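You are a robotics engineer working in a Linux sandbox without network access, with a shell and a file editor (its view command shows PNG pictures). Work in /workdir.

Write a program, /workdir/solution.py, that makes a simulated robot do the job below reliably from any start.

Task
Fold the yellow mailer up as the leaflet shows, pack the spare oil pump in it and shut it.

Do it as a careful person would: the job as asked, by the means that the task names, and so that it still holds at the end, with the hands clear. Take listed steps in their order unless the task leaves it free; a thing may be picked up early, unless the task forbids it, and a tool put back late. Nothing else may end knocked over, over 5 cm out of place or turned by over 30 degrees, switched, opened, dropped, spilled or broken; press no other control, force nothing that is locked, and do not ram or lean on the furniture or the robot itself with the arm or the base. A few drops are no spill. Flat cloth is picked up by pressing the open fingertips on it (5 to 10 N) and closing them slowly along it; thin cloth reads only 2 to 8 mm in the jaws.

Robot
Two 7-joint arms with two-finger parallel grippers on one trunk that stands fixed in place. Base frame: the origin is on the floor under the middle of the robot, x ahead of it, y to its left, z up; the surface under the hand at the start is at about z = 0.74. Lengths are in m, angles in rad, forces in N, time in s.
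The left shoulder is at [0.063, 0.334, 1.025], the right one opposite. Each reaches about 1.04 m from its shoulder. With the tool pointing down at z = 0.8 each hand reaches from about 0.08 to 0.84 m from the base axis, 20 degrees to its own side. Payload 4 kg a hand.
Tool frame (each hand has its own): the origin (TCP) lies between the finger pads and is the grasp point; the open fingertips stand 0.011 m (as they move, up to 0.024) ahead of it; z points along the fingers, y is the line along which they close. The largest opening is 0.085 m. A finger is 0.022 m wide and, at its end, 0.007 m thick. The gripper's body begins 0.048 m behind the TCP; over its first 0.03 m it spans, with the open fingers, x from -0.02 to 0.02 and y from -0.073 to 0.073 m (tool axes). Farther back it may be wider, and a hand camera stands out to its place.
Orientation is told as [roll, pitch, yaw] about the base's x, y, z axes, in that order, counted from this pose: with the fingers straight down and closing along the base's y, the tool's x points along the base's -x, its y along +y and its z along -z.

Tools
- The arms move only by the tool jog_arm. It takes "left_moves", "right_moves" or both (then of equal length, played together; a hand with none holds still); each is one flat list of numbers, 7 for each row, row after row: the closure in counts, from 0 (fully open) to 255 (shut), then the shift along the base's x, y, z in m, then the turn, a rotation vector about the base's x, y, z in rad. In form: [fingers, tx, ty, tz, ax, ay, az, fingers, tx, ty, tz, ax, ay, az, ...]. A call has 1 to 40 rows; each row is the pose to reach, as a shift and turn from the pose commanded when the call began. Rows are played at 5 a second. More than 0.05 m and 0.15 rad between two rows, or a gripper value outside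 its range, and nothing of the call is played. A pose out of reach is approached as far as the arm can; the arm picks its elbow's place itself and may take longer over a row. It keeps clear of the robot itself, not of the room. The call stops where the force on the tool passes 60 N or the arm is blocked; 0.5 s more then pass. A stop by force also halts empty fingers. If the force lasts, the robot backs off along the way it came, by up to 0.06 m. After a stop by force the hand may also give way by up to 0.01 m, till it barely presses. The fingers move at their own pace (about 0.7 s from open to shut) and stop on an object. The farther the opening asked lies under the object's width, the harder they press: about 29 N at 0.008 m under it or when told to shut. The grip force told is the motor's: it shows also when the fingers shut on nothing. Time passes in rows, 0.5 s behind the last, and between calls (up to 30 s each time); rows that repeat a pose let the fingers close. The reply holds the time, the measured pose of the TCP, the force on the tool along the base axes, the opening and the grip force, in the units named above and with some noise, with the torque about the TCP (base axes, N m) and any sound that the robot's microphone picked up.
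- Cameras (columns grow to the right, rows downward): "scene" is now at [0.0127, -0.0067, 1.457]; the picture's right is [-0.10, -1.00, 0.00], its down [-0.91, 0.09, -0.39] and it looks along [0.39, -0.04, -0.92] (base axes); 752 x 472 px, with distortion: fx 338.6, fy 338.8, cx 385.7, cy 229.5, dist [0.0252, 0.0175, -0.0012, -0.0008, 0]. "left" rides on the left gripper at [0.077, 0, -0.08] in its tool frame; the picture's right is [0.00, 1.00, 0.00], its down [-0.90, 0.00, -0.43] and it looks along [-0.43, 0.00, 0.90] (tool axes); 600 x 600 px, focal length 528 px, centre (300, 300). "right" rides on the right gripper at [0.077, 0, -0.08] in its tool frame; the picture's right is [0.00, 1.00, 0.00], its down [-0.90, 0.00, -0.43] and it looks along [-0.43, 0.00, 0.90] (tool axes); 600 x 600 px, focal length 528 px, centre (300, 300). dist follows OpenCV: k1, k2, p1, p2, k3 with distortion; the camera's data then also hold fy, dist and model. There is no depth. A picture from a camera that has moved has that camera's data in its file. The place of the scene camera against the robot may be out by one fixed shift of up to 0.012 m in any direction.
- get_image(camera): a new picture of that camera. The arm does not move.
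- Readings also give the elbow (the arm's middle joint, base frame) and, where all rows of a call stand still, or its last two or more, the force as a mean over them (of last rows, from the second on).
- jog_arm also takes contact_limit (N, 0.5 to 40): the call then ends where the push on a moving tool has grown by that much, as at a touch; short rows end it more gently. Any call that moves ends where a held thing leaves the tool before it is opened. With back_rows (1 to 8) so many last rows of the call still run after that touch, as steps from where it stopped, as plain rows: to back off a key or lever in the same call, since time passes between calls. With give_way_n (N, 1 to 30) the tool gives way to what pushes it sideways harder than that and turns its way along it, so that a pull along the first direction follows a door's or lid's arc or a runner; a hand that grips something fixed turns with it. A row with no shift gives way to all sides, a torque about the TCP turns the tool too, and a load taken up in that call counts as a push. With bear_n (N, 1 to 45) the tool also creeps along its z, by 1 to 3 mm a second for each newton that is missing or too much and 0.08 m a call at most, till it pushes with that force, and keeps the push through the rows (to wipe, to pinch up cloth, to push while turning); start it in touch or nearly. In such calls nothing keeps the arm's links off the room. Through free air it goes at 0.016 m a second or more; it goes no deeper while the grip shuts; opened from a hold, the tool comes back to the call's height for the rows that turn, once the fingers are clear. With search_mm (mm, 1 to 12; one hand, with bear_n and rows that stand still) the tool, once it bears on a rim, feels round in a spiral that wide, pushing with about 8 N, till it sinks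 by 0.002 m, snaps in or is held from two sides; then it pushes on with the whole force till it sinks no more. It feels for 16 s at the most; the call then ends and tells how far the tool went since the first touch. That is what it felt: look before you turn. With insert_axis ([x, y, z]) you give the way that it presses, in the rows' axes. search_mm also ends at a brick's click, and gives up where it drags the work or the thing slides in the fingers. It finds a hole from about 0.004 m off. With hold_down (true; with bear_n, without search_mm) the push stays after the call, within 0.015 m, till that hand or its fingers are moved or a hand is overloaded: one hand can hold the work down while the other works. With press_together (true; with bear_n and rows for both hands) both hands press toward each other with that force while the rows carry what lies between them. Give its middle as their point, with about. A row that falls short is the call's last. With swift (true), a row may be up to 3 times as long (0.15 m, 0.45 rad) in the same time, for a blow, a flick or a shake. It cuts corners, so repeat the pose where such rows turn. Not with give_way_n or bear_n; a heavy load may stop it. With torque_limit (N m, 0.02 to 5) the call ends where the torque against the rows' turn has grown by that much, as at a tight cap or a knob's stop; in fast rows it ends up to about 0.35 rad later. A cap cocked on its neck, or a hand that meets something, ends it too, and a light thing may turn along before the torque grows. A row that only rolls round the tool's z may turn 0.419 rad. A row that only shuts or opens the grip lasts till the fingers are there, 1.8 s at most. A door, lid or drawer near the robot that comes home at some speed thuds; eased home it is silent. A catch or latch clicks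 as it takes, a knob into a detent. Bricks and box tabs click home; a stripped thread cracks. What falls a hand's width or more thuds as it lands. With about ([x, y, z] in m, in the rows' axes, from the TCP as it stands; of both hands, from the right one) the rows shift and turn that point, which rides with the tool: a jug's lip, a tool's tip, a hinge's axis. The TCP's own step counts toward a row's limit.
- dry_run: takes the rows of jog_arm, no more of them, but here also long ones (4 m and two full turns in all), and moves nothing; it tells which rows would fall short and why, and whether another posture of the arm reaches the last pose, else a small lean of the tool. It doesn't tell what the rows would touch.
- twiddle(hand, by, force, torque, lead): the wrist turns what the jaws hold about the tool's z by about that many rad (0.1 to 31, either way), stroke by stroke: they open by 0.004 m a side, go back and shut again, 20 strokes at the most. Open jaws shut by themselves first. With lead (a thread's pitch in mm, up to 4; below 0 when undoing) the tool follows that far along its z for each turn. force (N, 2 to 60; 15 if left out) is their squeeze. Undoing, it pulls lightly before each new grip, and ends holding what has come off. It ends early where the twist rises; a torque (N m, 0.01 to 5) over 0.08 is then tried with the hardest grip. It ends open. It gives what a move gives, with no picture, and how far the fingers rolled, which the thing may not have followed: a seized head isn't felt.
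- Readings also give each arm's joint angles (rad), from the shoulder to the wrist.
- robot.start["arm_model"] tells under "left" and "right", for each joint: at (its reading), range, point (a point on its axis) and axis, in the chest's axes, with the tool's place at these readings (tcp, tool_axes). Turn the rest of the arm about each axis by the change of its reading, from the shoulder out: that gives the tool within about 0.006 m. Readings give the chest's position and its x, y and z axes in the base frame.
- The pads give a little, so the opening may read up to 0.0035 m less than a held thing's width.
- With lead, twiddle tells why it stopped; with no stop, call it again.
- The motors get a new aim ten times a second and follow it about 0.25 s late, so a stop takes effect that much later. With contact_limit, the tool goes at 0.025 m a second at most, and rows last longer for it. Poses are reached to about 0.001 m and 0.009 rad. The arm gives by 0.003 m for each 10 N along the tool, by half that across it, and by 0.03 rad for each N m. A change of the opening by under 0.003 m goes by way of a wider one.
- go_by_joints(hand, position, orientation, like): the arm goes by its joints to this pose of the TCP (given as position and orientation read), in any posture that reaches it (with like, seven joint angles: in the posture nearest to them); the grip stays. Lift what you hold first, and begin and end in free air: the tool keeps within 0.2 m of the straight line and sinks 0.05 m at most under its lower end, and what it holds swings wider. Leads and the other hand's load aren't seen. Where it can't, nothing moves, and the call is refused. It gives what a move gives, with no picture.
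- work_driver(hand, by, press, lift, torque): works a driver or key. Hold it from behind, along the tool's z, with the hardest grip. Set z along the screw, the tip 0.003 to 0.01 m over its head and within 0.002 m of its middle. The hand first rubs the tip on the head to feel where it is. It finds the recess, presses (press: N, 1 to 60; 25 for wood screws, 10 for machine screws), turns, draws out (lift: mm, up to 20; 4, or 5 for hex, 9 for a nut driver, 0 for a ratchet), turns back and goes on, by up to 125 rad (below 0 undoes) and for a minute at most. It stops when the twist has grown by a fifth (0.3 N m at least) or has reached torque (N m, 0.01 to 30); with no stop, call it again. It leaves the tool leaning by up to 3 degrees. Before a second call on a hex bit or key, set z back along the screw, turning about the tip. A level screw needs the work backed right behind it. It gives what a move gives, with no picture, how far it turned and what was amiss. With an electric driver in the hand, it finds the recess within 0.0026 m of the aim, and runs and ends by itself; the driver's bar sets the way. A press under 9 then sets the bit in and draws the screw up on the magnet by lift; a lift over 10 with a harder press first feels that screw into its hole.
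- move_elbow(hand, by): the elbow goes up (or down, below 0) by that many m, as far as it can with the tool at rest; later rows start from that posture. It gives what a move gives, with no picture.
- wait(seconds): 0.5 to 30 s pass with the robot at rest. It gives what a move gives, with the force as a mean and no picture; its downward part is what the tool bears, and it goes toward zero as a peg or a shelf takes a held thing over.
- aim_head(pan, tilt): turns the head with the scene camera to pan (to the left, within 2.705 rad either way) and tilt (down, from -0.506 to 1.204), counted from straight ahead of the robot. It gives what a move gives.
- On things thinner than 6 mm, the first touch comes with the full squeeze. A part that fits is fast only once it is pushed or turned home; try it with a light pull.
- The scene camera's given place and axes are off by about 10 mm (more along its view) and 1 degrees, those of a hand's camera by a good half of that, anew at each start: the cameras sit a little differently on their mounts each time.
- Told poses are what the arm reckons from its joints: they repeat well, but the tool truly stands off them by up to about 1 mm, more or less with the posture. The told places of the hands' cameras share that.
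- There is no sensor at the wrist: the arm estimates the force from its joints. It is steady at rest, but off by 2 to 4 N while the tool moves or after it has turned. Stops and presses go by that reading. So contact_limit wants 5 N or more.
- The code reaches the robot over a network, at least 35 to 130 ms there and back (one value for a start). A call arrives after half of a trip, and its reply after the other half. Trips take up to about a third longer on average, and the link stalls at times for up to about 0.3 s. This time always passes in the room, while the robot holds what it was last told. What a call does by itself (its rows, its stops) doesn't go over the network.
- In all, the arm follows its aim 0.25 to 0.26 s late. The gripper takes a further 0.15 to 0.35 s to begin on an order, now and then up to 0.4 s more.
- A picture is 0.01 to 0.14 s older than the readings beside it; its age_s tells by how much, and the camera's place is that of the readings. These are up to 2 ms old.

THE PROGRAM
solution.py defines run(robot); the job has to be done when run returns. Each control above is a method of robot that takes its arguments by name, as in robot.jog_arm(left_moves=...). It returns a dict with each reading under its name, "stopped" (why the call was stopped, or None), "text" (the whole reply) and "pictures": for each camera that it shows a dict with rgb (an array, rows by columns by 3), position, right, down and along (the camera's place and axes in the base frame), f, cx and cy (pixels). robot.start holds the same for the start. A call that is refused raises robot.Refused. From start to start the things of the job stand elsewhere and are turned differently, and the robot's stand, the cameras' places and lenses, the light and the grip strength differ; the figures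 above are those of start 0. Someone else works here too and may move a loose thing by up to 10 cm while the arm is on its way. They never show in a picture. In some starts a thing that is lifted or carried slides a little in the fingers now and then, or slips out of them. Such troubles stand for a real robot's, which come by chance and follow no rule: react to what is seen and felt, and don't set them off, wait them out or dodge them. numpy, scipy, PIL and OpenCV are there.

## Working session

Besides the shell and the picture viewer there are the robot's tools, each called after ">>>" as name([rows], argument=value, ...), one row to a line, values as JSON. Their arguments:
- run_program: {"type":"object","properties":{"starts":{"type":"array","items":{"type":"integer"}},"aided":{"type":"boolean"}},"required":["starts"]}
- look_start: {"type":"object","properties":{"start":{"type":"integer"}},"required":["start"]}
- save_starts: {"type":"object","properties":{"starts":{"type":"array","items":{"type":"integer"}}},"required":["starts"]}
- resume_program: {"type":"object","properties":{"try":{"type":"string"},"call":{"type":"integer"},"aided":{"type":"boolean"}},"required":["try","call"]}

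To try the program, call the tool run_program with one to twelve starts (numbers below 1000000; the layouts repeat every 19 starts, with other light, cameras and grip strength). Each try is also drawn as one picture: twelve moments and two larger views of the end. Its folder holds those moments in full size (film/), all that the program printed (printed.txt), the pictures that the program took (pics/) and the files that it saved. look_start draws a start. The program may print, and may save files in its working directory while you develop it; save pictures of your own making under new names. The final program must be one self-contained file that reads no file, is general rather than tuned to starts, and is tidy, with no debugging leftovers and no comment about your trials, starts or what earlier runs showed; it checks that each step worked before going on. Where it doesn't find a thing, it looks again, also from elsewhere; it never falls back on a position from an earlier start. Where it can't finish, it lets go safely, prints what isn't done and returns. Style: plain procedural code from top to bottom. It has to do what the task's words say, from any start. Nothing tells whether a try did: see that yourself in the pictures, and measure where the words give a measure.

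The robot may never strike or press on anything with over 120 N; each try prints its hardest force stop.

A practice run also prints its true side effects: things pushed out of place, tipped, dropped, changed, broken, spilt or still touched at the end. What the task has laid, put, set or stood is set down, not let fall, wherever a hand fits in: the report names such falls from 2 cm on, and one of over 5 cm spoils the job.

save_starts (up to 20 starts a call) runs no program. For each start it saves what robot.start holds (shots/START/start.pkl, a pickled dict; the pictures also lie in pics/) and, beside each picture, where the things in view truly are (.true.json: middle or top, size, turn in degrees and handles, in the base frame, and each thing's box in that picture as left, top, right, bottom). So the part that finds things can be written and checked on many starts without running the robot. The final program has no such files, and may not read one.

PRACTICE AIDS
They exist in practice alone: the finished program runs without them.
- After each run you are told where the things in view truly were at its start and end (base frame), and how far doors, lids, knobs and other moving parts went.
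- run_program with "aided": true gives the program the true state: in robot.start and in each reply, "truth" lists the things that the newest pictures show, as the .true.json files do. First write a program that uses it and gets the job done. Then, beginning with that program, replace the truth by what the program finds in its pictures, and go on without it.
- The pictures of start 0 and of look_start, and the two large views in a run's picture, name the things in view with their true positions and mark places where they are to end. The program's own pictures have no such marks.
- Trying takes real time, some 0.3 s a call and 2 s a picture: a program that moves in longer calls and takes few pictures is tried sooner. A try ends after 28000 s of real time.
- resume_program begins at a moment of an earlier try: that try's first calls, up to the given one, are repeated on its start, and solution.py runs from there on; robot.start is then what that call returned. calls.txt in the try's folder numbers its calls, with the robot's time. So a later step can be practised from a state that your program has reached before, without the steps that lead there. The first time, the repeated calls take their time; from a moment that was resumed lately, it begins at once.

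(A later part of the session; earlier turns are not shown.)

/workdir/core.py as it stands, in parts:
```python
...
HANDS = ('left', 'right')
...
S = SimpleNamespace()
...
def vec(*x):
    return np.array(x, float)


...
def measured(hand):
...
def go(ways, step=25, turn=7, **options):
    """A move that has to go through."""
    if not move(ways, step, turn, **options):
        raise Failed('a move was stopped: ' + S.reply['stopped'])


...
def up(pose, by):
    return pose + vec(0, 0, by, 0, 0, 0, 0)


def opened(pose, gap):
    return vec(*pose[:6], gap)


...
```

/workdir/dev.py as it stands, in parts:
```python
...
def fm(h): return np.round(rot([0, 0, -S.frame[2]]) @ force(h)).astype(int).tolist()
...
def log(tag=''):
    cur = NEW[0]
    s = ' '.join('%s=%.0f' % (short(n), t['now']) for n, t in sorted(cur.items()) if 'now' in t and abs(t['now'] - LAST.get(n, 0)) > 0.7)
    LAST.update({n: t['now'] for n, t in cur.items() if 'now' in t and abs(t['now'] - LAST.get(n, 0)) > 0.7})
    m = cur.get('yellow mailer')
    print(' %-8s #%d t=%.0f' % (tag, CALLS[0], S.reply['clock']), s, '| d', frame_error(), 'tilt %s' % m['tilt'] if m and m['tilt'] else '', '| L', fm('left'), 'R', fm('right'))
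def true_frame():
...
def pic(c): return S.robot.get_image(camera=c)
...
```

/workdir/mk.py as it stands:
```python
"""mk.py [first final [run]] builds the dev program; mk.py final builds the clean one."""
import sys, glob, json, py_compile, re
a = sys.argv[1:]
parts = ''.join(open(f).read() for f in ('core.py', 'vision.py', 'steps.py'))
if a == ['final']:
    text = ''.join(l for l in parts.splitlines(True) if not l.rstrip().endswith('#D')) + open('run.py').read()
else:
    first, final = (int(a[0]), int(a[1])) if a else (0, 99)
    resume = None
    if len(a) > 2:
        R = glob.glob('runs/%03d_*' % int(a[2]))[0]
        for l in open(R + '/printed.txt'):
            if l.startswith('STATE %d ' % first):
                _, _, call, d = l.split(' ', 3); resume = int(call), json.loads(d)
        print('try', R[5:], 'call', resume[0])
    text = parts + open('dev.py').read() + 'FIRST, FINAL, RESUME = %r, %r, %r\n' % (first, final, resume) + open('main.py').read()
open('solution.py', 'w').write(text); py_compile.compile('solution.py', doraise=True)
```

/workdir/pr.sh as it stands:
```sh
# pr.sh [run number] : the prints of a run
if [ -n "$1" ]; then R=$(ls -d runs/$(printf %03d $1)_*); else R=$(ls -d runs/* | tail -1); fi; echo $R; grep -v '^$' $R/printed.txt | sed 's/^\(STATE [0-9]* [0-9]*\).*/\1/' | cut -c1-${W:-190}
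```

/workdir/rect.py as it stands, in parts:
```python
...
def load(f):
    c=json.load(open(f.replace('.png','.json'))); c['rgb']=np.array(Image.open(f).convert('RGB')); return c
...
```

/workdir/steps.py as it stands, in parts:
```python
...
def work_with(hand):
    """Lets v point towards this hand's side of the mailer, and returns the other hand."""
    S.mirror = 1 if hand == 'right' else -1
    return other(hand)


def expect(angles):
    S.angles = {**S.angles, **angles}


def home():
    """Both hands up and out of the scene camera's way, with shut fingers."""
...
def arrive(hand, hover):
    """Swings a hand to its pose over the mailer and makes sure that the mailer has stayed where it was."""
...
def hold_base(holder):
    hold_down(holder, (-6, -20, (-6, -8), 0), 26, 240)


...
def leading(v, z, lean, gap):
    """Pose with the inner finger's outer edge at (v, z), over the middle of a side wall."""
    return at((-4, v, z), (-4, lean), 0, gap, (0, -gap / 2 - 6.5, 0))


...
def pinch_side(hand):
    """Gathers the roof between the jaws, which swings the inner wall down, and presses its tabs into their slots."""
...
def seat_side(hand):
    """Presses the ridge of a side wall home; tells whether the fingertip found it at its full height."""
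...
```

```bash
cd /workdir && sh pr.sh
```

```text
runs/043_start0
STATE 8 127
== fold the right ears  #127 t=320
== turn the box  #127 t=320
   fit #130 sr q=0.64 [450.6 143.3  53.7] err [-1.4, -0.3, 0.2] doubt [0.3 0.2 0.1] z 740.3 cpu 0.3
 end      #138 t=347 bw=80 fw=87 lbe=-12 lfe=-14 rbe=-12 rfe=-14 tf=14 | d [0.2, 0.2, -0.0]  | L [2, -4, 4] R [-1, -2, 0]
   fit #139 s q=0.80 [449.7 130.9 180. ] err [-0.3, 0.9, 0.0] doubt [0.1 0.2 0.1] z 740.3 cpu 0.1
   fit #142 sl q=0.68 [450.7 130.6 179.9] err [0.9, 0.8, 0.1] doubt [0.1 0.1 0. ] z 740.3 cpu 0.2
   fit #147 sr q=0.75 [449.8 130.4 179.9] err [-0.1, 0.6, 0.1] doubt [0.1 0.1 0. ] z 740.3 cpu 0.2
 150      #149 t=367 bw=84 lbe=151 lid=1 rwt=-1 | d [-0.9, 1.1, 0.2]  | L [4, -5, 25] R [-3, 2, -1]
 150      #153 t=385 bw=80 fw=86 lbe=88 lfe=147 | d [-1.1, 1.2, 0.1]  | L [3, -4, 26] R [-1, 1, -1]
 end      #159 t=404  | d [-1.2, 1.2, 0.2]  | L [0, -2, 4] R [-3, -2, -1]
   fit #160 s q=0.86 [451.1 130.6 180.2] err [0.1, 1.3, -0.1] doubt [0.1 0.2 0.1] z 740.3 cpu 0.2
folds {'right back ear': 87, 'right front ear': 88}
STATE 9 160
== fold the left ears  #160 t=404
   fit #163 sr q=0.77 [451.5 130.4 180.1] err [0.8, 1.2, -0.1] doubt [0.1 0.1 0. ] z 740.3 cpu 0.2
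   fit #169 sl q=0.83 [452.4 131.4 180.1] err [0.6, 1.0, -0.1] doubt [0.1 0.1 0. ] z 740.3 cpu 0.2
 150      #171 t=426 bw=85 fw=83 lfe=86 rbe=149 | d [0.1, 0.6, 0.1]  | L [-2, -4, 5] R [3, 7, 26]
 150      #175 t=444 bw=82 rbe=88 rfe=149 | d [-0.3, 0.1, 0.1]  | L [-1, -5, 5] R [3, 5, 25]
 end      #181 t=464 rfe=88 | d [0.2, 0.4, 0.1]  | L [1, -4, 2] R [0, 0, -1]
   fit #182 s q=0.95 [452.6 132.2 180.3] err [0.3, 1.2, -0.1] doubt [0.1 0.2 0.1] z 740.3 cpu 0.2
folds {'left back ear': 87, 'left front ear': 88}
STATE 10 182
== fold the right side  #182 t=464
   fit #185 sl q=0.92 [453.  131.7 180.3] err [0.7, 0.7, -0.1] doubt [0.1 0.1 0. ] z 740.3 cpu 0.2
   fit #191 sr q=0.99 [452.6 132.1 180.2] err [-0.1, 1.1, -0.1] doubt [0.1 0.1 0. ] z 740.3 cpu 0.2
 square   #195 t=491 bw=87 fw=88 | d [-0.2, 1.4, -0.2]  | L [6, -6, 33] R [-1, 1, -2]
   fit #199 sr q=0.97 [453.2 132.1 180.1] err [0.1, 1.4, -0.0] doubt [0.1 0.1 0. ] z 740.3 cpu 0.2
 flick    #201 t=500 liw=40 lwt=11 | d [0.1, 1.4, -0.0]  | L [6, -14, 34] R [0, 9, 7]
 rest     #202 t=503 liw=16 lwt=-0 | d [-0.1, 1.4, 0.1]  | L [6, -7, 33] R [-2, -1, -1]
 arc      #204 t=510 lbe=90 lfe=90 liw=31 low=90 lwt=11 | d [-0.4, 1.4, 0.1]  | L [7, -7, 32] R [-3, 3, 0]
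 top      #208 t=523 lwt=81 | d [-0.6, 1.8, -0.1]  | L [6, -6, 32] R [-1, 0, 4]
 roof     #209 t=527 lbe=88 lfe=86 liw=17 low=51 lwt=41 | d [-0.6, 1.8, -0.1]  | L [6, -6, 32] R [-2, -1, -2]
 gather   #215 t=535 fw=87 lbe=90 lfe=90 liw=28 low=90 lwt=74 | d [-0.9, 1.9, -0.1]  | L [6, -6, 32] R [-2, 2, 1]
 (42, 42) #218 t=541 bw=87 liw=32 low=87 lwt=87 | d [-1.5, 0.1, -0.1]  | L [1, -3, 3] R [-2, 1, 1]
 (47, 29) #219 t=542 liw=37 low=88 lwt=98 | d [-1.5, -0.1, -0.1]  | L [0, -3, 2] R [-2, -2, 0]
 (59, 21) #220 t=544 liw=58 | d [-2.0, -0.1, -1.1]  | L [-1, -3, 3] R [-2, 1, 2]
 (68, 19) #221 t=545 liw=72 lwt=91 | d [-2.0, 1.4, -1.1]  | L [0, -4, 3] R [-1, -1, 3]
 (72, 18) #222 t=546 liw=82 lwt=84 | d [-2.5, 1.4, -1.1]  | L [0, -4, 2] R [2, 0, 5]
gap 18.5
 pressed  #224 t=549 liw=84 low=89 lwt=83 | d [-2.5, 1.4, -1.1]  | L [0, -4, 3] R [6, 3, 26]
 seat 57.8 #228 t=557 bw=86 lbe=93 lfe=90 liw=65 low=53 lwt=56 | d [-1.0, -1.6, -0.1]  | L [0, -5, 3] R [6, 1, 27]
 end      #232 t=564 lbe=88 liw=46 low=50 lwt=54 | d [-1.5, -0.9, -0.3]  | L [0, -4, 4] R [-2, 0, -1]
   fit #233 s q=0.82 [455.3 134.7 179.7] err [0.5, 1.7, 0.1] doubt [0.2 0.3 0.1] z 740.3 cpu 0.1
folds {'right outer': 55}
Traceback (most recent call last):
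  File "solution.py", line 1185, in run
    if FIRST <= CUR[0] <= FINAL: dump(); step()
                                         ~~~~^^
  File "solution.py", line 1108, in <lambda>
    yield lambda: carry_out(f'fold the {hand} side', lambda: fold_side(hand), lambda: folded({f'{hand} outer': 75}), BOX_HEADING, 1)
                  ~~~~~~~~~^^^^^^^^^^^^^^^^^^^^^^^^^^^^^^^^^^^^^^^^^^^^^^^^^^^^^^^^^^^^^^^^^^^^^^^^^^^^^^^^^^^^^^^^^^^^^^^^^^^^^^^^^
  File "solution.py", line 1083, in carry_out
    raise Failed(f'"{what}" did not work')
<run_path>.Failed: "fold the right side" did not work
   J [0.005, 0.178, 0.173, 1.716, -0.031, 1.251, 0.173] [0.429, 0.22, 0.117, 1.66, -0.026, 1.264, -0.307] elbows [0.136, 0.3349, 1.439] [0.146, -0.2961, 1.4349]
 exc      #233 t=564  | d [0.5, 1.7, 0.1]  | L [0, -4, 4] R [-2, 0, -1]
```

```bash
cd /workdir && grep -l 'click' runs/*/printed.txt; for r in $(grep -l 'click' runs/*/printed.txt | tail -3); do echo $r; grep -v '^$' $r | sed 's/tilt 0//' | cut -c1-170 | grep -B14 -A6 click | head -50; done
```

```text
runs/037_start0/printed.txt
runs/037_start0/printed.txt
(125, 90) t=510  | d [-2.0, -1.9, 0.4]  | L [0, -4, 2] R [3, -1, 17]
(100, 85) t=512 row=58 rwt=46 | d [-2.0, -1.9, 0.4]  | L [0, -5, 5] R [3, -1, 16]
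(80, 80) t=513 riw=23 row=69 rwt=53 | d [-2.0, -2.0, 0.4]  | L [0, -3, 4] R [3, -1, 16]
(60, 70) t=515 riw=26 row=82 rwt=61 | d [-2.0, -2.0, 0.4]  | L [0, -4, 4] R [4, -1, 16]
(44, 58) t=516 rfe=90 riw=28 row=90 rwt=69 | d [-2.0, -2.0, 0.4]  | L [-1, -4, 5] R [4, 0, 16]
(43, 55) t=519 riw=31 rwt=70 | d [-2.0, -2.0, 0.4]  | L [1, -6, 4] R [4, 0, 16]
free     t=523 row=90 rwt=71 | d [-1.6, -0.1, -0.2]  | L [1, -4, 5] R [3, -3, -2]
(42, 42) t=525 rfe=89 riw=33 row=87 rwt=80 | d [-1.6, 0.4, -0.2]  | L [0, -5, 4] R [3, -3, -4]
(47, 29) t=526 riw=47 row=88 rwt=91 | d [-1.6, 1.9, 0.6]  | L [0, -4, 5] R [3, -3, -3]
(59, 21) t=527 riw=61 row=89 rwt=98 | d [-1.1, 2.2, 0.6]  | L [2, -2, 5] R [4, -3, -3]
(68, 19) t=529 riw=77 rwt=87 | d [-1.6, 1.1, 0.4]  | L [0, -2, 7] R [4, -3, -2]
(72, 18) t=531 riw=90 rwt=79 | d [-1.6, 0.4, 0.4]  | L [1, -2, 11] R [4, -3, -4]
shut     t=533 riw=110 row=90 rwt=70 | d [-1.6, 2.1, -0.2]  | L [1, -3, 12] R [5, -2, -4]
0.0091
   TEXT [('heard', 'click, click')]
pressed  t=534 riw=99 rwt=82 | d [-1.6, 2.4, -0.2]  | L [5, -4, 24] R [3, -3, -3]
open     t=536 riw=98 | d [0.4, 1.4, -0.1]  | L [1, -5, 2] R [3, -1, -3]
up       t=537  | d [0.4, 1.4, -0.1]  | L [1, -3, 3] R [5, -2, -2]
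seat     t=542 rfe=90 riw=86 rwt=94 | d [-0.1, 1.4, -0.1]  | L [9, -3, 34] R [4, -3, -2]
[-4.4, -78.3, 56.7]
up       t=543 rwt=93 | d [0.4, 0.9, 0.2]  | L [0, -3, 2] R [4, -1, -2]
```

```bash
cd /workdir && grep -n -A48 'def pinch_side\|def fold_side' bak/a/steps.py | head -110
```

```text
236:def fold_side(hand):
237-    holder = other(hand)
238-    S.mirror = 1 if hand == 'right' else -1
239-    hold_base(holder)
240-    if hand == 'right':
241-        square_ends(hand)
242-    crease = (0, 150), 90
243-    swing(hand, flap_pose(*crease, 60, 200, 6, 0, 52))
244-    go({hand: flap_pose(*crease, 60, 40, 6, 0, 52)}, 40)
245-    flick_up(hand, *crease, 54, 0)
246-    pic(hand)
247-    roll_side(hand)
248-    pinch_side(hand)
249-    seat_side(hand)
250-    home()
251-
252-
253-def on_inner_wall(outer, top, inner, d, lean, off=0):
254-    """Shut fingertips on the inner wall, d from its crease, with the side's three creases at these angles."""
255-    point = vec(-4, 88.5, 1.5)
256-    for length, slope in zip((55.2, 6.3, d), np.cumsum((outer, top, inner))):
257-        point += length * vec(0, cos(slope), sin(slope))
258-    normal = vec(0, sin(slope), -cos(slope))
259-    return against(point + (1.5 + off) * normal, normal, (-4, lean), 0)
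260-
261-
262-def roll_side(hand):
263-    holder = other(hand)
264-
265-    def carry(angle):
266-        return flap_pose((0, 88.5), 90, 90 * cos(angle), 1.5 + 90 * sin(angle), 25, 0, np.interp(angle, [25, 70], [52, 30]))
267-    crease = (0, 150), 90
268-    go({hand: [flap_pose(*crease, 67, 30, 25, 0, 52), flap_pose(*crease, 60, 3.5, 25, 0, 52)]}, 10)
269-    go({hand: [under_flap(*crease, 54, 0, a) for a in np.arange(17, 63, 5)] + [carry(a) for a in np.arange(30, 106, 5)]}); log('arc')
270-    go({hand: [carry(a) for a in np.arange(95, 54, -10)]}, 12); log('back')
271-    go({hand: [drawn_back(S.pose[hand], 35), leading(180, 110, 35, 0), on_inner_wall(49, 2, 17, 10, 35, 25)]}, 15)
272-    go({hand: [on_inner_wall(a, 5, 20, 10, 35) for a in np.arange(49, 90, 5)]}); log('up')
273-    for t in (15, 45, 75, 90, 105):
274-        go({hand: on_inner_wall(91, t, 30, 14, np.interp(t, [15, 100], [25, 0]))}, 3); log('top %d' % t)
275-    pic(hand)
276-    go({hand: [on_inner_wall(*a, 14, 20) for a in np.linspace((91, 95, 30), (52, 48, 17), 6)] + [on_inner_wall(52, 48, 17, 14, 25, 10)]}, 10); log('rel')
277-
278-
279:def pinch_side(hand):
280-    holder = other(hand)
281-    for p in ((125, 90, 25, 60), (100, 85, 25, 60), (80, 80, 25, 60), (60, 70, 25, 60), (44, 58, 25, 60), (43, 55, 25, 46)):
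282-        go({hand: leading(*p)}, 6); log(str(p[:2]))
283-    pic(hand)
284-    let_go(holder); go({holder: up(S.pose[holder], 200) + vec(0, 60 * S.mirror, 0, 0, 0, 0, 0)}, 40); log('free')
285-    for p in ((42, 42, 17, 44), (47, 29, 8, 37), (59, 21, 0, 24), (68, 19, 0, 15), (72, 18, 0, 11)):
286-        go({hand: leading(*p)}, 4, 4, hold=1); log(str(p[:2]))
287-    go({hand: vec(*S.pose[hand][:6], 0)}, hold=3); log('shut'); print(S.reply[hand + '_finger_gap'])
288-    go({hand: up(S.pose[hand], -12)}, 4, hold=2); log('pressed')
289-    pic(hand)
290-    go({hand: vec(*up(S.pose[hand], 12)[:6], 70)}, hold=3); log('open')
291-    go({hand: up(S.pose[hand], 80)}); log('up')
292-
293-
294-def seat_side(hand):
295-    def ridge(z):
296-        return at((-4, 80, z), (-4, 0), 0)
297-    go({hand: ridge(85)}, hold=3)
298-    go({hand: [ridge(62), ridge(42)]}, 5, hold=3); log('seat'); print(tip_of(hand))
299-    go({hand: ridge(110)}); log('up')
300-
301-
302-def pack_pump():
303-    x, y, heading = find_pump()
304-    locate()
305-    turn = (heading - S.frame[2]) % 180 - 90
306-    yaw = 270 if turn > 0 else 90
307-    S.mirror = 1
308-    box, S.frame = S.frame, vec(x, y, S.frame[2] + turn)
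309-    take = at((0, 0, 9), (-5, 0), yaw, 34)
310-    S.frame = box
311-    put = at((1, 0, 12), (-5, 0), yaw, 34)
312-    print(np.round(take), np.round(put))
313-    swing('right', up(take, 110))
314-    go({'right': [opened(drawn_back(take, 55), 64), opened(take, 64)]}, 15)
315-    take, put = opened(take, 20), opened(put, 20)
316-    go({'right': take}, hold=3); log('grip'); print(S.reply['right_finger_gap'])
317-    go({'right': up(take, 240)}, 30, hold=4, carrying=True); log('lifted')
318-    go({'right': [drawn_back(put, 240), drawn_back(put, 70)]}, 30, carrying=True)
319-    go({'right': put}, 8, hold=2, carrying=True); log('down')
320-    go({'right': opened(put, 44)}, hold=3)
321-    go({'right': drawn_back(opened(put, 44), 240)}); log('out'); pic('right')
322-    home()
323-
324-
325-def on_lid(slope, s, v=0):
326-    """Point of the lid, s from its crease, when it stands at this slope (90 upright, 180 shut)."""
327-    return vec(np.interp(slope, [90, 110], [59.9, 56.5]) + s * cos(slope), v, 56.5 + s * sin(slope))
```

```bash
cd /workdir && for r in 034 035 036; do R=$(ls -d runs/${r}_*); echo $R; grep -v '^$' $R/printed.txt | sed 's/tilt 0//' | cut -c1-150 | tail -24; done; python3 - <<'E'
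import json,glob
T={}
for f in glob.glob('shots/0/pics/*.true.json'):
    for t in json.load(open(f))['things']: T[t['name']]=t
print([n for n in T])
E
cat model.py | head -80
```

```text
runs/034_start0
start    t=385 bw=81 fw=82 lbe=101 lfe=104 liw=32 low=92 lwt=72 rbe=89 rfe=88 | d [0.0, 0.0, 0.0]  | L [4, -3, 25] R [4, -1, 3]
[-4.6, 65.6, 57.4]
    left wall top [-0.2, 86.2, 56.0] [-0.2, 83.2, 57.0] []
    left inner wall [-0.2, 80.2, 58.0] [-0.2, 53.2, 51.0] [[-0.2, 35.2, 46.0]]
    left front ear [-60.2, 84.2, 29.0] [-36.2, 79.2, 31.0] [[-17.2, 74.2, 29.0]]
    left back ear [60.8, 85.2, 29.0] [36.8, 80.2, 31.0] [[16.8, 76.2, 31.0]]
    left outer wall [-0.2, 88.2, 1.0] [-0.2, 87.2, 29.0] []
ridge    t=387 lbe=88 lfe=88 liw=30 low=81 lwt=76 | d [-0.3, -0.0, 0.0]  | L [4, -3, 25] R [4, -4, 2]
[-4.7, 76.0, 58.7]
z 55     t=389  | d [-0.3, -0.0, 0.0]  | L [4, -3, 25] R [4, -3, 7]
[-4.8, 76.1, 58.4]
z 52     t=390 lbe=89 liw=34 low=82 lwt=75 | d [-0.3, -0.0, 0.0]  | L [4, -3, 25] R [6, -2, 11]
[-4.7, 75.2, 57.8]
z 49     t=392 bw=82 lbe=90 liw=37 low=83 | d [-0.3, -0.0, 0.0]  | L [4, -4, 24] R [5, -3, 14]
[-4.8, 74.2, 57.1]
z 46     t=393 liw=42 low=84 lwt=74 | d [-0.3, -0.0, 0.0]  | L [4, -3, 24] R [3, -4, 16]
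[-4.9, 73.5, 55.6]
z 43     t=394 bw=83 fw=83 lbe=89 lfe=89 liw=53 low=86 lwt=78 | d [-0.3, -0.0, 0.0]  | L [4, -3, 24] R [5, -5, 16]
[-5.0, 72.3, 52.9]
    left wall top [-0.2, 92.2, 56.0] [-0.2, 88.2, 57.0] []
    left inner wall [-0.2, 85.2, 58.0] [-0.2, 63.2, 42.0] [[-0.2, 48.2, 30.0]]
    left front ear [-60.2, 85.2, 30.0] [-35.2, 85.2, 30.0] [[-15.2, 86.2, 29.0]]
    left back ear [59.8, 85.2, 30.0] [34.8, 85.2, 30.0] [[14.8, 86.2, 29.0]]
    left outer wall [-0.2, 88.2, 1.0] [-0.2, 90.2, 29.0] []
runs/035_start0
top 90   t=403 liw=33 lwt=69 | d [-1.7, 1.3, 0.0]  | L [3, -3, 25] R [3, -4, 2]
top 105  t=404 liw=32 lwt=82 | d [-1.7, 1.3, 0.0]  | L [3, -3, 25] R [1, -3, 2]
rel      t=407 lfe=86 liw=17 low=51 lwt=41 | d [-1.7, 1.3, 0.0]  | L [3, -3, 25] R [4, -3, -4]
(125, 90) t=409  | d [-1.7, 1.3, 0.0]  | L [3, -3, 26] R [4, -1, -5]
(100, 85) t=411 low=58 lwt=47 | d [-1.7, 1.3, 0.0]  | L [3, -3, 26] R [3, -1, -4]
(80, 80) t=412 fw=87 liw=20 low=68 lwt=54 | d [-1.7, 1.3, 0.0]  | L [3, -3, 26] R [2, -1, -2]
(60, 70) t=413 bw=87 lfe=88 liw=22 low=81 lwt=64 | d [-1.7, 1.3, 0.0]  | L [3, -3, 25] R [4, -1, -1]
(44, 58) t=415 lfe=90 liw=25 low=90 lwt=72 | d [-1.7, 1.3, 0.0]  | L [3, -3, 26] R [2, -2, 0]
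(43, 55) t=416 liw=27 low=89 lwt=75 | d [-1.7, 1.3, 0.0]  | L [3, -4, 26] R [2, -2, -3]
free     t=420 lwt=76 | d [-1.7, 1.0, 0.0]  | L [1, -4, 3] R [4, -1, -2]
(42, 42) t=422 liw=30 low=90 lwt=88 | d [-2.2, 0.7, 0.2]  | L [1, -4, 3] R [3, -1, 0]
(47, 29) t=423 liw=37 low=88 lwt=98 | d [-2.5, 0.7, -0.2]  | L [1, -4, 3] R [4, -1, 1]
   STOPPED stopped in row 3 (right hand): the held thing left the tool; the commanded pose is now the measured one
   TEXT [('stopped in row 3 (right hand)', 'the held thing left the tool; the commanded pose is now the measured one')]
(59, 21) t=426 liw=58 | d [-3.0, -0.2, -0.7]  | L [1, -4, 3] R [4, -2, -3]
(68, 19) t=427 liw=75 lwt=89 | d [-2.7, 0.7, -0.8]  | L [0, -4, 3] R [4, -2, 2]
(72, 18) t=429 liw=85 low=89 lwt=82 | d [-3.0, 1.7, -0.8]  | L [1, -4, 3] R [5, -2, 3]
shut     t=431 liw=109 low=90 lwt=71 | d [-2.7, -1.2, 0.0]  | L [1, -4, 3] R [4, -2, 2]
0.0091
pressed  t=432 liw=101 lwt=80 | d [-2.7, -1.2, 0.0]  | L [1, -4, 4] R [9, 3, 21]
open     t=434 liw=99 | d [-2.5, -0.7, -0.2]  | L [1, -4, 4] R [4, -3, -4]
up       t=435  | d [-2.5, -0.7, -0.2]  | L [2, -4, 4] R [4, -1, -3]
frame [454.8 131.2 179.8]
end      t=442  | d [0.0, 0.0, 0.0]  | L [0, -3, 3] R [5, -4, -4]
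runs/036_start0
left_position: [0.4298, 0.379, 1.0303]
left_orientation: [0.001, 0.002, 3.14]
left_wrist_force: [0.3, 3.0, 3.9]
left_mean force: [0.22, 3.04, 3.83]
left_torque: [-0.53, 0.0, 0.17]
left_finger_gap: 0.0
left_grip_force: 23.3
left_joint angles: [-0.009, 0.176, 0.154, 1.717, -0.031, 1.248, 0.173]
left_elbow: [0.135, 0.3359, 1.439]
right_position: [0.4606, 0.053, 0.8206]
right_orientation: [-0.005, -0.061, 3.142]
right_wrist_force: [-9.4, -2.4, 27.0]
right_mean force: [-9.44, -2.52, 26.81]
right_torque: [-1.2, -0.29, -0.01]
right_finger_gap: 0.0
right_grip_force: 23.2
right_joint angles: [0.859, 0.833, 0.23, 1.36, -0.25, 1.023, -0.562]
right_elbow: [0.2679, -0.0968, 1.3071]
right joints allow a turn about the tool's z of: [2.967, -4.363]
chest position: [-0.0007, -0.0001, 1.0249]
chest axes: [[1.0, 0.0, 0.0006], [0.0, 1.0, 0.0002], [-0.0006, -0.0002, 1.0]]
head pan, tilt: [0.152, 1.052]
up       t=457 low=90 lwt=93 | d [-0.0, 1.0, -0.8]  | L [0, -3, 4] R [3, -3, -5]
wait     t=478  | d [-0.1, 0.9, -0.6]  | L [1, -3, 3] R [4, -2, -2]
['yellow mailer', 'spare oil pump', 'yellow mailer inside', 'yellow mailer left inner wall', 'yellow mailer left wall top', 'yellow mailer left outer wall', 'yellow mailer right inner wall', 'yellow mailer left back ear', 'yellow mailer right wall top', 'yellow mailer left front ear', 'yellow mailer left lid wing', 'yellow mailer right back ear', 'yellow mailer right outer wall', 'yellow mailer back wall', 'yellow mailer right lid wing', 'yellow mailer front wall']
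import numpy as np
from scipy.spatial.transform import Rotation as Rot
D=np.radians
def rv(v): return Rot.from_rotvec(v).as_matrix()
def A(*x): return np.array(x,float)
EAR=[(59,85),(59,135),(62,138.3),(93,138.3),(107,112),(109,85)]
WING=[(114.5,77),(116,85),(120,93),(127,101.5),(138,110),(150,117.5),(162,123.5),(199,123.5),(215,77)]
def sym(h): return h+[(u,-v) for u,v in h[::-1]]
PAN={'base':(None,(0,0),(1,0),sym([(-56.5,88.5),(56.5,88.5)])),
 'fw':('base',(-56.5,0),(0,1),sym([(-56.5,85.5),(-111.3,85.5)])),
 'bw':('base',(56.5,0),(0,-1),sym([(56.5,85.5),(111.5,85.5)])),
 'lid':('bw',(111.5,0),(0,-1),sym([(111.5,77),(221,77)])),
 'tf':('lid',(220.5,0),(0,-1),sym([(220.5,72.5),(250.5,72.5),(264.6,66.6),(270.5,52.5)]))}
for n,s in (('l',1),('r',-1)):
    m=lambda P,k=1:[(k*u,s*v) for u,v in P]
    PAN[n+'fe']=('fw',(0,s*85),(s,0),m(EAR,-1)); PAN[n+'be']=('bw',(0,s*85),(s,0),m(EAR))
    PAN[n+'lw']=('lid',(0,s*77),(s,0),m(WING))
    PAN[n+'ow']=('base',(0,s*88.5),(s,0),m([(-58,88.5),(58,88.5),(58,144),(-58,144)]))
    PAN[n+'wt']=(n+'ow',(0,s*143.7),(s,0),m([(-55,143.7),(55,143.7),(55,150),(-55,150)]))
    PAN[n+'iw']=(n+'wt',(0,s*150),(s,0),m([(-55,150),(55,150),(51,204),(-51,204)]))
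def frames(ang):
    F={}
    for n,(par,p,ax,_) in PAN.items():
        if par is None: F[n]=(np.eye(3),A(0,0,1.5)); continue
        R=rv(D(ang.get(n,0))*A(*ax,0)); p=A(*p,0); Rp,tp=F[par]
        F[n]=(Rp@R,tp+Rp@(p-R@p))
    return F
def polydist(q,P):
    P=np.array(P,float); E=np.roll(P,-1,0)-P
    d=q[:,None]-P[None]; t=np.clip((d*E).sum(-1)/(E*E).sum(-1),0,1)
    dist=np.linalg.norm(d-t[...,None]*E,axis=-1).min(1)
    cr=E[None,:,0]*d[...,1]-E[None,:,1]*d[...,0]
    return np.where((cr>0).all(1)|(cr<0).all(1),0,dist)
def box(x,y,h,st=4):
    g=[np.linspace(a,b,max(2,int(abs(b-a)/st)+1)) for a,b in (x,y,h)]
    P=np.stack(np.meshgrid(*g,indexing='ij'),-1); m=np.ones(P.shape[:3],bool); m[1:-1,1:-1,1:-1]=False
    return P[m]
def link(p,q,r,xw):
    p=A(*p);q=A(*q);L=np.linalg.norm(q-p);e=(q-p)/L;n=A(-e[1],e[0]);B=box((-xw,xw),(-r,r),(-r*.8,L+r*.8))
    return np.c_[B[:,0],p+B[:,1:2]*n+B[:,2:3]*e]
def cyl(r,h0,h1):
    a,h=np.meshgrid(np.linspace(0,6.283,40),np.arange(h0,h1,6)); return np.c_[r*np.cos(a.ravel()),r*np.sin(a.ravel()),h.ravel()]
def reach_mm(gap): return np.sqrt(57.5**2-(gap/2-5.5)**2)-33.2
def hand(gap):
    t=-reach_mm(gap); y=gap/2; f=gap/85; parts={}
    for s,n in ((1,'+'),(-1,'-')):
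        k=A(1,s,1)
        parts['pad'+n]=box((-11,11),(y,y+6.5),(t,t+37),3)*k
        parts['back'+n]=box((-7.5,7.5),(y+6.5,y+12.5),(t+6,t+39),3)*k
        parts['link'+n]=np.r_[link((y+7,t+43),(y+23,t+48),5.5,13.5),link((y+23,t+48),(55+8*f,61+24*f),5,17),link((y+7,t+55),(13,76),6,19),link((55+8*f,61+24*f),(30,82),6,10)]*k
    parts['palm']=np.r_[box((-15,15),(-20,20),(48,60)),box((-15,15),(-40,40),(65,95))]
    parts['wrist']=np.r_[cyl(38,95,290),cyl(48,290,350)]
    parts['conn']=box((-54,-30),(-15,15),(80,118),5)
    parts['cam']=np.r_[box((62,92),(-15,15),(80,110),5),box((38,62),(-5,5),(102,120),5)]
    parts['vis']=box((38,80),(-45,45),(135,160),6)
    return {n:P*A(1,1,-1) for n,P in parts.items()}
R0=np.diag([-1.,1,-1])
def turn(a,b,yaw): return rv([0,D(a),0])@rv([-D(b),0,0])@rv([0,0,D(yaw)])@R0
def placed(tip,ab,gap=0,off=(0,0,0)):
    R=turn(*ab); p=A(*tip)-R@(A(0,0,reach_mm(gap))+A(*off))
    return {n:P@R.T+p for n,P in hand(gap).items()}
def clear(H,ang,lim=12,skip=()):
    out=[];F=frames(ang)
    for hn,P in H.items():
        if P[:,2].min()<lim+3 and not hn.startswith(('pad','back')): out.append((P[:,2].min()-3,hn,'table'))
        for n,(R,t) in F.items():
            q=(P-t)@R; m=np.abs(q[:,2])<lim+2
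            if not m.any() or (n,hn[:-1]) in skip or (n=='base' and hn[:-1] in('pad','back')): continue
            d=np.hypot(polydist(q[m,:2],PAN[n][3]),q[m,2]).min()-1.5
            if d<lim: out.append((d,hn,n))
    return ' '.join('%s/%s:%.0f'%(a,b,d) for d,a,b in sorted(out))
def handhand(H1,H2):
    from scipy.spatial import cKDTree
    T=cKDTree(np.vstack(list(H2.values())))
    return min((round(T.query(P)[0].min()),n) for n,P in H1.items())
```

```bash
cd /workdir && python3 - <<'E'
import re
s=open('dev.py').read()
s=s.replace("""'| L', fm('left'), 'R', fm('right'))""","""'| L', fm('left'), 'R', fm('right'), *['%s gap %.1f f %.0f' % (h[0], 1000 * S.reply[h + '_finger_gap'], S.reply[h + '_grip_force']) for h in HANDS if S.reply[h + '_finger_gap'] > 0.001 and S.reply[h + '_grip_force'] > 1])""")
s+='''def here(call, frame=None, mirror=None, gaps=(0, 0)):
    CALLS[0] = call
    if frame is not None: S.frame = vec(*frame)
    if mirror: S.mirror = mirror
    for h, g in zip(HANDS, gaps):
        S.pose[h][5] = 180; S.pose[h] = opened(measured(h), g)
'''
open('dev.py','w').write(s)
E
cat > main.py <<'E'
def exp():
    hand = 'right'
    here(217, (453.2, 132.1, 180.1), 1, (0, 46))
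    for p in (42, 42, 17, 44), (45, 27, 8, 39), (52, 14, 0, 31), (57, 10, 0, 26), (61, 10, 0, 22), (65, 10, 0, 18), (69, 10, 0, 14), (73, 10, 0, 10), (77, 10, 0, 6):
        go({hand: leading(*p)}, 4, 4, hold=1)
        log(str(p[:2]))
    go({hand: opened(S.pose[hand], 0)}, hold=3); log('shut')
def job():
    yield from [None] * 10
    yield exp
E
python3 mk.py 10 10 43; sed -n 214,219p runs/043_start0/calls.txt
```

```text
try 043_start0 call 182
214 534.2 s jog_arm
215 535.2 s jog_arm
216 536.8 s jog_arm
217 538.7 s jog_arm
218 540.6 s jog_arm
219 542.5 s jog_arm
```

>>> resume_program(try="043_start0", call=217, aided=true)

```text
start 0: the program ran to its end; ended at 555 s after 10 calls; force stops 0; side effects: spares mailer left side is still touched; spares mailer left inner is still touched; picture: runs/044_start0/film.png
truly, at the start (base frame, m): yellow mailer middle [0.459, 0.181, 0.741], turned -92.0 degrees; spare oil pump middle [0.448, -0.183, 0.757], turned 137.0 degrees; yellow mailer inside top [0.463, 0.181, 0.743], turned -92.0 degrees; yellow mailer left inner wall middle [0.466, 0.358, 0.741], turned to 0.0 degrees (shut 90.0, open 0.0); yellow mailer left wall top middle [0.465, 0.328, 0.741], turned to 0.0 degrees (shut 90.0, open 0.0); yellow mailer left outer wall middle [0.464, 0.297, 0.741], turned to -0.0 degrees (shut 90.0, open 0.0); yellow mailer right inner wall middle [0.451, 0.004, 0.741], turned to 0.0 degrees (shut 90.0, open 0.0); yellow mailer left back ear middle [0.546, 0.287, 0.741], turned to 0.0 degrees (shut 90.0, open 0.0); yellow mailer right wall top middle [0.452, 0.035, 0.741], turned to 0.0 degrees (shut 90.0, open 0.0); yellow mailer left front ear middle [0.381, 0.295, 0.741], turned to -0.0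 degrees (shut 90.0, open 0.0); yellow mailer left lid wing middle [0.63, 0.271, 0.741], turned to 0.0 degrees (shut 90.0, open 0.0); yellow mailer right back ear middle [0.537, 0.068, 0.741], turned to 0.0 degrees (shut 90.0, open 0.0); yellow mailer right outer wall middle [0.454, 0.065, 0.741], turned to -0.0 degrees (shut 90.0, open 0.0); yellow mailer back wall middle [0.543, 0.178, 0.741], turned to -0.0 degrees (shut 90.0, open 0.0); yellow mailer right lid wing middle [0.622, 0.077, 0.741], turned to 0.0 degrees (shut 90.0, open 0.0); yellow mailer front wall middle [0.375, 0.185, 0.741], turned to 0.0 degrees (shut 90.0, open 0.0)
truly, at the end (base frame, m): yellow mailer middle [0.453, 0.131, 0.742], turned 90.0 degrees; spare oil pump middle [0.454, -0.19, 0.757], turned -179.0 degrees; yellow mailer left inner wall middle [0.453, 0.049, 0.772], turned to 109.5 degrees (shut 90.0, open 0.0); yellow mailer left outer wall middle [0.453, 0.043, 0.769], turned to 90.0 degrees (shut 90.0, open 0.0); yellow mailer left wall top middle [0.453, 0.046, 0.798], turned to 70.6 degrees (shut 90.0, open 0.0); yellow mailer left front ear middle [0.486, 0.046, 0.769], turned to 89.6 degrees (shut 90.0, open 0.0); yellow mailer left back ear middle [0.42, 0.046, 0.769], turned to 89.6 degrees (shut 90.0, open 0.0); yellow mailer front wall middle [0.511, 0.131, 0.769], turned to 87.1 degrees (shut 90.0, open 0.0); yellow mailer left lid wing middle [0.391, 0.034, 0.853], turned to 0.1 degrees (shut 90.0, open 0.0); yellow mailer back wall middle [0.395, 0.131, 0.769], turned to 86.6 degrees (shut 90.0, open 0.0); yellow mailer tuck flap middle [0.393, 0.131, 0.929], turned to 14.0 degrees (shut 90.0, open 0.0); yellow mailer lid middle [0.391, 0.131, 0.851], turned to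 0.7 degrees (shut 90.0, open 0.0); yellow mailer right lid wing middle [0.391, 0.228, 0.853], turned to 0.3 degrees (shut 90.0, open 0.0); yellow mailer right outer wall middle [0.453, 0.247, 0.742], turned to 0.3 degrees (shut 90.0, open 0.0); yellow mailer right wall top middle [0.453, 0.278, 0.742], turned to -0.6 degrees (shut 90.0, open 0.0); yellow mailer right inner wall middle [0.453, 0.308, 0.742], turned to 0.6 degrees (shut 90.0, open 0.0)
truly, parts that move: yellow mailer left inner wall turns from 90 (shut) to 0 (open) degrees: 0 at the start, 0 to 109.6 on the way, 109.5 at the end; yellow mailer left wall top turns from 90 (shut) to 0 (open) degrees: 0 at the start, -0.1 to 98.1 on the way, 70.6 at the end; yellow mailer left outer wall turns from 90 (shut) to 0 (open) degrees: -0 at the start, -0.1 to 90.5 on the way, 90 at the end; yellow mailer right inner wall turns from 90 (shut) to 0 (open) degrees: 0 at the start, 0 to 0.7 on the way, 0.6 at the end; yellow mailer left back ear turns from 90 (shut) to 0 (open) degrees: 0 at the start, -11.8 to 150.7 on the way, 89.6 at the end; yellow mailer right wall top turns from 90 (shut) to 0 (open) degrees: 0 at the start, -0.8 to 0 on the way, -0.6 at the end; yellow mailer left front ear turns from 90 (shut) to 0 (open) degrees: -0 at the start, -14.3 to 147.1 on the way, 89.6 at the end; yellow mailer left lid wing turns from 90 (shut) to 0 (open) degrees: 0 at the start, 0 to 0.1 on the way, 0.1 at the end
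```

```bash
cd /workdir && sh pr.sh
```

```text
runs/044_start0
STATE 10 182
 (42, 42) #218 t=541 bw=87 fw=87 lbe=89 lfe=89 liw=34 low=85 lwt=86 lid=1 rbe=88 rfe=88 tf=14 | d [-0.6, -1.1, -0.1]  | L [1, -3, 2] R [-2, 1, 2] r gap 44.4 f 2
 (45, 27) #219 t=544 liw=37 low=88 lwt=98 | d [-0.0, 0.1, -0.1]  | L [0, -4, 3] R [-1, 1, 0] r gap 39.1 f 2
 (52, 14) #220 t=545 liw=55 | d [-1.1, -1.1, -0.1]  | L [0, -4, 4] R [-2, 2, 4] r gap 30.5 f 2
 (57, 10) #221 t=546 liw=62 low=89 | d [-0.6, -0.6, -0.1]  | L [0, -5, 3] R [-1, 0, 2] r gap 25.9 f 2
 (61, 10) #222 t=548 liw=70 lwt=92 | d [-1.5, 0.4, -1.1]  | L [0, -4, 3] R [-1, -1, 1] r gap 24.5 f 8
 (65, 10) #223 t=549 liw=82 lwt=84 | d [-1.0, 0.9, -1.1]  | L [0, -4, 4] R [-2, 0, 2] r gap 21.1 f 8
 (69, 10) #224 t=551 liw=98 lwt=74 | d [-1.0, 0.4, -1.1]  | L [0, -4, 4] R [-2, -2, 2] r gap 16.1 f 5
 (73, 10) #225 t=552 liw=107 low=90 lwt=71 | d [-1.0, 0.9, -0.1]  | L [0, -4, 3] R [0, 0, 2] r gap 11.5 f 4
 (77, 10) #226 t=553 liw=110 | d [-0.5, 1.1, -0.1]  | L [0, -4, 3] R [-2, 1, 2] r gap 9.1 f 10
 shut     #227 t=555  | d [-0.0, 1.1, -0.1]  | L [0, -4, 4] R [-1, 1, 3] r gap 9.1 f 29
STATE 11 227
DONE 555.1
```

```bash
cd /workdir && python3 - <<'E'
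s=open('steps.py').read()
a=s.index("    for p in (42, 42, 17, 44)"); b=s.index("def seat_side")
s=s[:a]+'''    go({hand: [leading(42, 42, 17, 44), leading(45, 27, 8, 39)]}, 4, 4, hold=1)
    for _ in range(3):
        go({hand: [leading(52, 14, 0, 31), leading(56, 8, 0, 27)]}, 4, 4, hold=1)
        log('low')  #D
        go({hand: [leading(83 - gap, 8, 0, gap) for gap in (23, 19, 15, 11, 7)] + [leading(79, 8, 0, 0)]}, hold=3)
        log('pinched')  #D
        if measured(hand)[6] < 11:
            break
    go({hand: up(S.pose[hand], -12)}, 4, hold=2)
    log('pressed')  #D
    go({hand: opened(up(S.pose[hand], 12), 70)}, hold=3)
    go({hand: up(S.pose[hand], 80)})


'''+s[b:]
open('steps.py','w').write(s)
E
cat > main.py <<'E'
def exp():
    hand = 'right'; work_with(hand)
    here(232, (455.3, 134.7, 179.7), 1, (0, 0))
    expect({'front': 87, 'back': 87, 'right outer': 50, 'right top': 54, 'right inner': 46})
    hold_base('left')
    arrive(hand, up(leading(125, 90, 25, 60), 120))
    pinch_side(hand); seat_side(hand); home(); pic('scene')
def job():
    yield from [None] * 10
    yield exp
E
sed -i 's/^        go({hand: leading(\*p)}, 6)$/&\n        log(str(p))  #D/' steps.py
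python3 mk.py 10 10 43
```

```text
try 043_start0 call 182
```

>>> resume_program(try="043_start0", call=232, aided=true)

```text
start 0: the program ran to its end; ended at 621 s after 33 calls; force stops 0; side effects: none; picture: runs/045_start0/film.png
truly, at the start (base frame, m): yellow mailer middle [0.459, 0.181, 0.741], turned -92.0 degrees; spare oil pump middle [0.448, -0.183, 0.757], turned 137.0 degrees; yellow mailer inside top [0.463, 0.181, 0.743], turned -92.0 degrees; yellow mailer left inner wall middle [0.466, 0.358, 0.741], turned to 0.0 degrees (shut 90.0, open 0.0); yellow mailer left wall top middle [0.465, 0.328, 0.741], turned to 0.0 degrees (shut 90.0, open 0.0); yellow mailer left outer wall middle [0.464, 0.297, 0.741], turned to -0.0 degrees (shut 90.0, open 0.0); yellow mailer right inner wall middle [0.451, 0.004, 0.741], turned to 0.0 degrees (shut 90.0, open 0.0); yellow mailer left back ear middle [0.546, 0.287, 0.741], turned to 0.0 degrees (shut 90.0, open 0.0); yellow mailer right wall top middle [0.452, 0.035, 0.741], turned to 0.0 degrees (shut 90.0, open 0.0); yellow mailer left front ear middle [0.381, 0.295, 0.741], turned to -0.0 degrees (shut 90.0, open 0.0); yellow mailer left lid wing middle [0.63, 0.271, 0.741], turned to 0.0 degrees (shut 90.0, open 0.0); yellow mailer right back ear middle [0.537, 0.068, 0.741], turned to 0.0 degrees (shut 90.0, open 0.0); yellow mailer right outer wall middle [0.454, 0.065, 0.741], turned to -0.0 degrees (shut 90.0, open 0.0); yellow mailer back wall middle [0.543, 0.178, 0.741], turned to -0.0 degrees (shut 90.0, open 0.0); yellow mailer right lid wing middle [0.622, 0.077, 0.741], turned to 0.0 degrees (shut 90.0, open 0.0); yellow mailer front wall middle [0.375, 0.185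, 0.741], turned to 0.0 degrees (shut 90.0, open 0.0)
truly, at the end (base frame, m): yellow mailer middle [0.464, 0.158, 0.741], turned 84.0 degrees; spare oil pump middle [0.454, -0.19, 0.757], turned -179.0 degrees; yellow mailer inside top [0.46, 0.158, 0.743], turned 84.0 degrees; yellow mailer right lid wing middle [0.405, 0.261, 0.852], turned to 0.3 degrees (shut 90.0, open 0.0); yellow mailer tuck flap middle [0.393, 0.165, 0.929], turned to 14.0 degrees (shut 90.0, open 0.0); yellow mailer lid middle [0.395, 0.165, 0.851], turned to 0.7 degrees (shut 90.0, open 0.0); yellow mailer right back ear middle [0.438, 0.247, 0.77], turned to 87.2 degrees (shut 90.0, open 0.0); yellow mailer right inner wall middle [0.482, 0.334, 0.742], turned to 0.4 degrees (shut 90.0, open 0.0); yellow mailer right wall top middle [0.479, 0.304, 0.742], turned to 0.1 degrees (shut 90.0, open 0.0); yellow mailer right front ear middle [0.51, 0.239, 0.772], turned to 87.6 degrees (shut 90.0, open 0.0); yellow mailer right outer wall middle [0.475, 0.273, 0.741], turned to -0.0 degrees (shut 90.0, open 0.0); yellow mailer left lid wing middle [0.386, 0.068, 0.852], turned to 0.1 degrees (shut 90.0, open 0.0); yellow mailer left inner wall middle [0.45, 0.022, 0.789], turned to 62.1 degrees (shut 90.0, open 0.0); yellow mailer back wall middle [0.404, 0.164, 0.769], turned to 83.3 degrees (shut 90.0, open 0.0); yellow mailer left wall top middle [0.449, 0.015, 0.761], turned to 29.0 degrees (shut 90.0, open 0.0); yellow mailer front wall middle [0.525, 0.152, 0.768], turned to 78.6 degrees (shut 90.0, open 0.0)
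truly, parts that move: yellow mailer left inner wall turns from 90 (shut) to 0 (open) degrees: 0 at the start, 0 to 108.2 on the way, 62.1 at the end; yellow mailer left wall top turns from 90 (shut) to 0 (open) degrees: 0 at the start, 0 to 98 on the way, 29 at the end; yellow mailer left outer wall turns from 90 (shut) to 0 (open) degrees: -0 at the start, -0 to 89.3 on the way, 17.8 at the end; yellow mailer right inner wall turns from 90 (shut) to 0 (open) degrees: 0 at the start, 0 to 0.6 on the way, 0.4 at the end; yellow mailer left back ear turns from 90 (shut) to 0 (open) degrees: 0 at the start, 0 to 143.6 on the way, 88.4 at the end; yellow mailer right wall top turns from 90 (shut) to 0 (open) degrees: 0 at the start, -0.5 to 0.1 on the way, 0.1 at the end; yellow mailer left front ear turns from 90 (shut) to 0 (open) degrees: -0 at the start, -0 to 117.7 on the way, 79.4 at the end; yellow mailer left lid wing turns from 90 (shut) to 0 (open) degrees: 0 at the start, 0 to 0.1 on the way, 0.1 at the end
```

```bash
cd /workdir && sh pr.sh
```

```text
runs/045_start0
STATE 10 182
   fit #235 sl q=0.95 [455.5 134.2 179.6] err [0.7, 1.2, 0.4] doubt [0.1 0.2 0. ] z 740.3 cpu 0.4
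   fit #240 sr q=0.98 [455.2 134.7 179.7] err [0.5, 1.7, 0.2] doubt [0.1 0.2 0. ] z 740.3 cpu 0.2
 (125, 90, 25, 60) #241 t=579 bw=86 fw=87 lbe=88 lfe=86 liw=46 low=50 lwt=54 lid=1 rbe=87 rfe=88 | d [0.5, 1.7, 0.1]  | L [6, -6, 26] R [-2, 0, -1]
 (100, 85, 25, 60) #242 t=580  | d [0.5, 1.7, 0.1]  | L [5, -7, 26] R [-2, -1, -2]
 (80, 80, 25, 60) #243 t=582  | d [0.3, 1.7, -0.0]  | L [5, -7, 26] R [-3, 0, -1]
 (60, 70, 25, 60) #244 t=583 liw=49 low=59 lwt=59 | d [-0.0, 1.7, -0.0]  | L [5, -6, 26] R [-4, 0, 0]
 (44, 58, 25, 60) #245 t=584 liw=46 low=65 lwt=54 | d [-0.2, 1.7, 0.1]  | L [5, -6, 26] R [-2, 0, -2]
 (43, 55, 25, 46) #246 t=586 liw=98 low=67 lwt=7 | d [-0.7, 0.3, -0.4]  | L [3, -8, 25] R [-3, 10, -1] r gap 54.0 f 21
 gather   #246 t=586  | d [-0.7, 0.3, -0.4]  | L [3, -8, 25] R [-3, 10, -1] r gap 54.0 f 21
 low      #250 t=593 bw=89 fw=88 lbe=141 lfe=112 low=63 lwt=22 tf=14 | d [-2.0, -15.6, 0.3]  | L [0, -3, 4] R [3, 1, 21] r gap 54.0 f 29
 pinched  #251 t=596 bw=86 fw=87 lbe=100 lfe=85 liw=81 low=56 lwt=40 | d [-3.0, -17.3, -0.7] tilt 11 | L [0, -3, 4] R [0, 1, 7] r gap 52.3 f 23
 low      #252 t=598 bw=84 fw=81 lbe=92 lfe=80 liw=77 low=54 | d [-2.9, -26.3, -0.7] tilt 6 | L [0, -2, 4] R [0, 3, 9] r gap 52.3 f 21
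 pinched  #253 t=601  | d [-2.5, -20.6, -0.7] tilt 7 | L [-1, -2, 4] R [0, -3, 8] r gap 52.3 f 21
 low      #254 t=603 fw=79 lbe=90 lfe=78 liw=76 | d [-3.4, -27.3, -0.7] tilt 5 | L [0, -3, 4] R [1, 4, 10] r gap 52.3 f 19
 pinched  #255 t=605  | d [-3.4, -21.3, -0.7] tilt 6 | L [0, -3, 4] R [-1, -3, 8] r gap 52.1 f 20
 pressed  #256 t=607 liw=74 lwt=41 | d [-4.4, -21.1, -0.7] tilt 8 | L [0, -3, 4] R [2, 4, 24] r gap 53.5 f 19
 seat 42.2 #260 t=614 bw=83 lbe=88 lfe=79 liw=86 low=2 lwt=44 | d [-8.7, -23.1, -5.7]  | L [0, -4, 3] R [-1, 0, 1]
STATE 11 265
DONE 620.7
```

```bash
cd /workdir && : > main.py; sed -i '/log(str(p))  #D/{x;s/^/x/;/^x$/{x;d};x}' steps.py; grep -n 'log(str(p))' steps.py; python3 mk.py 10 99 43
```

```text
587:        log(str(p))  #D
try 043_start0 call 182
```

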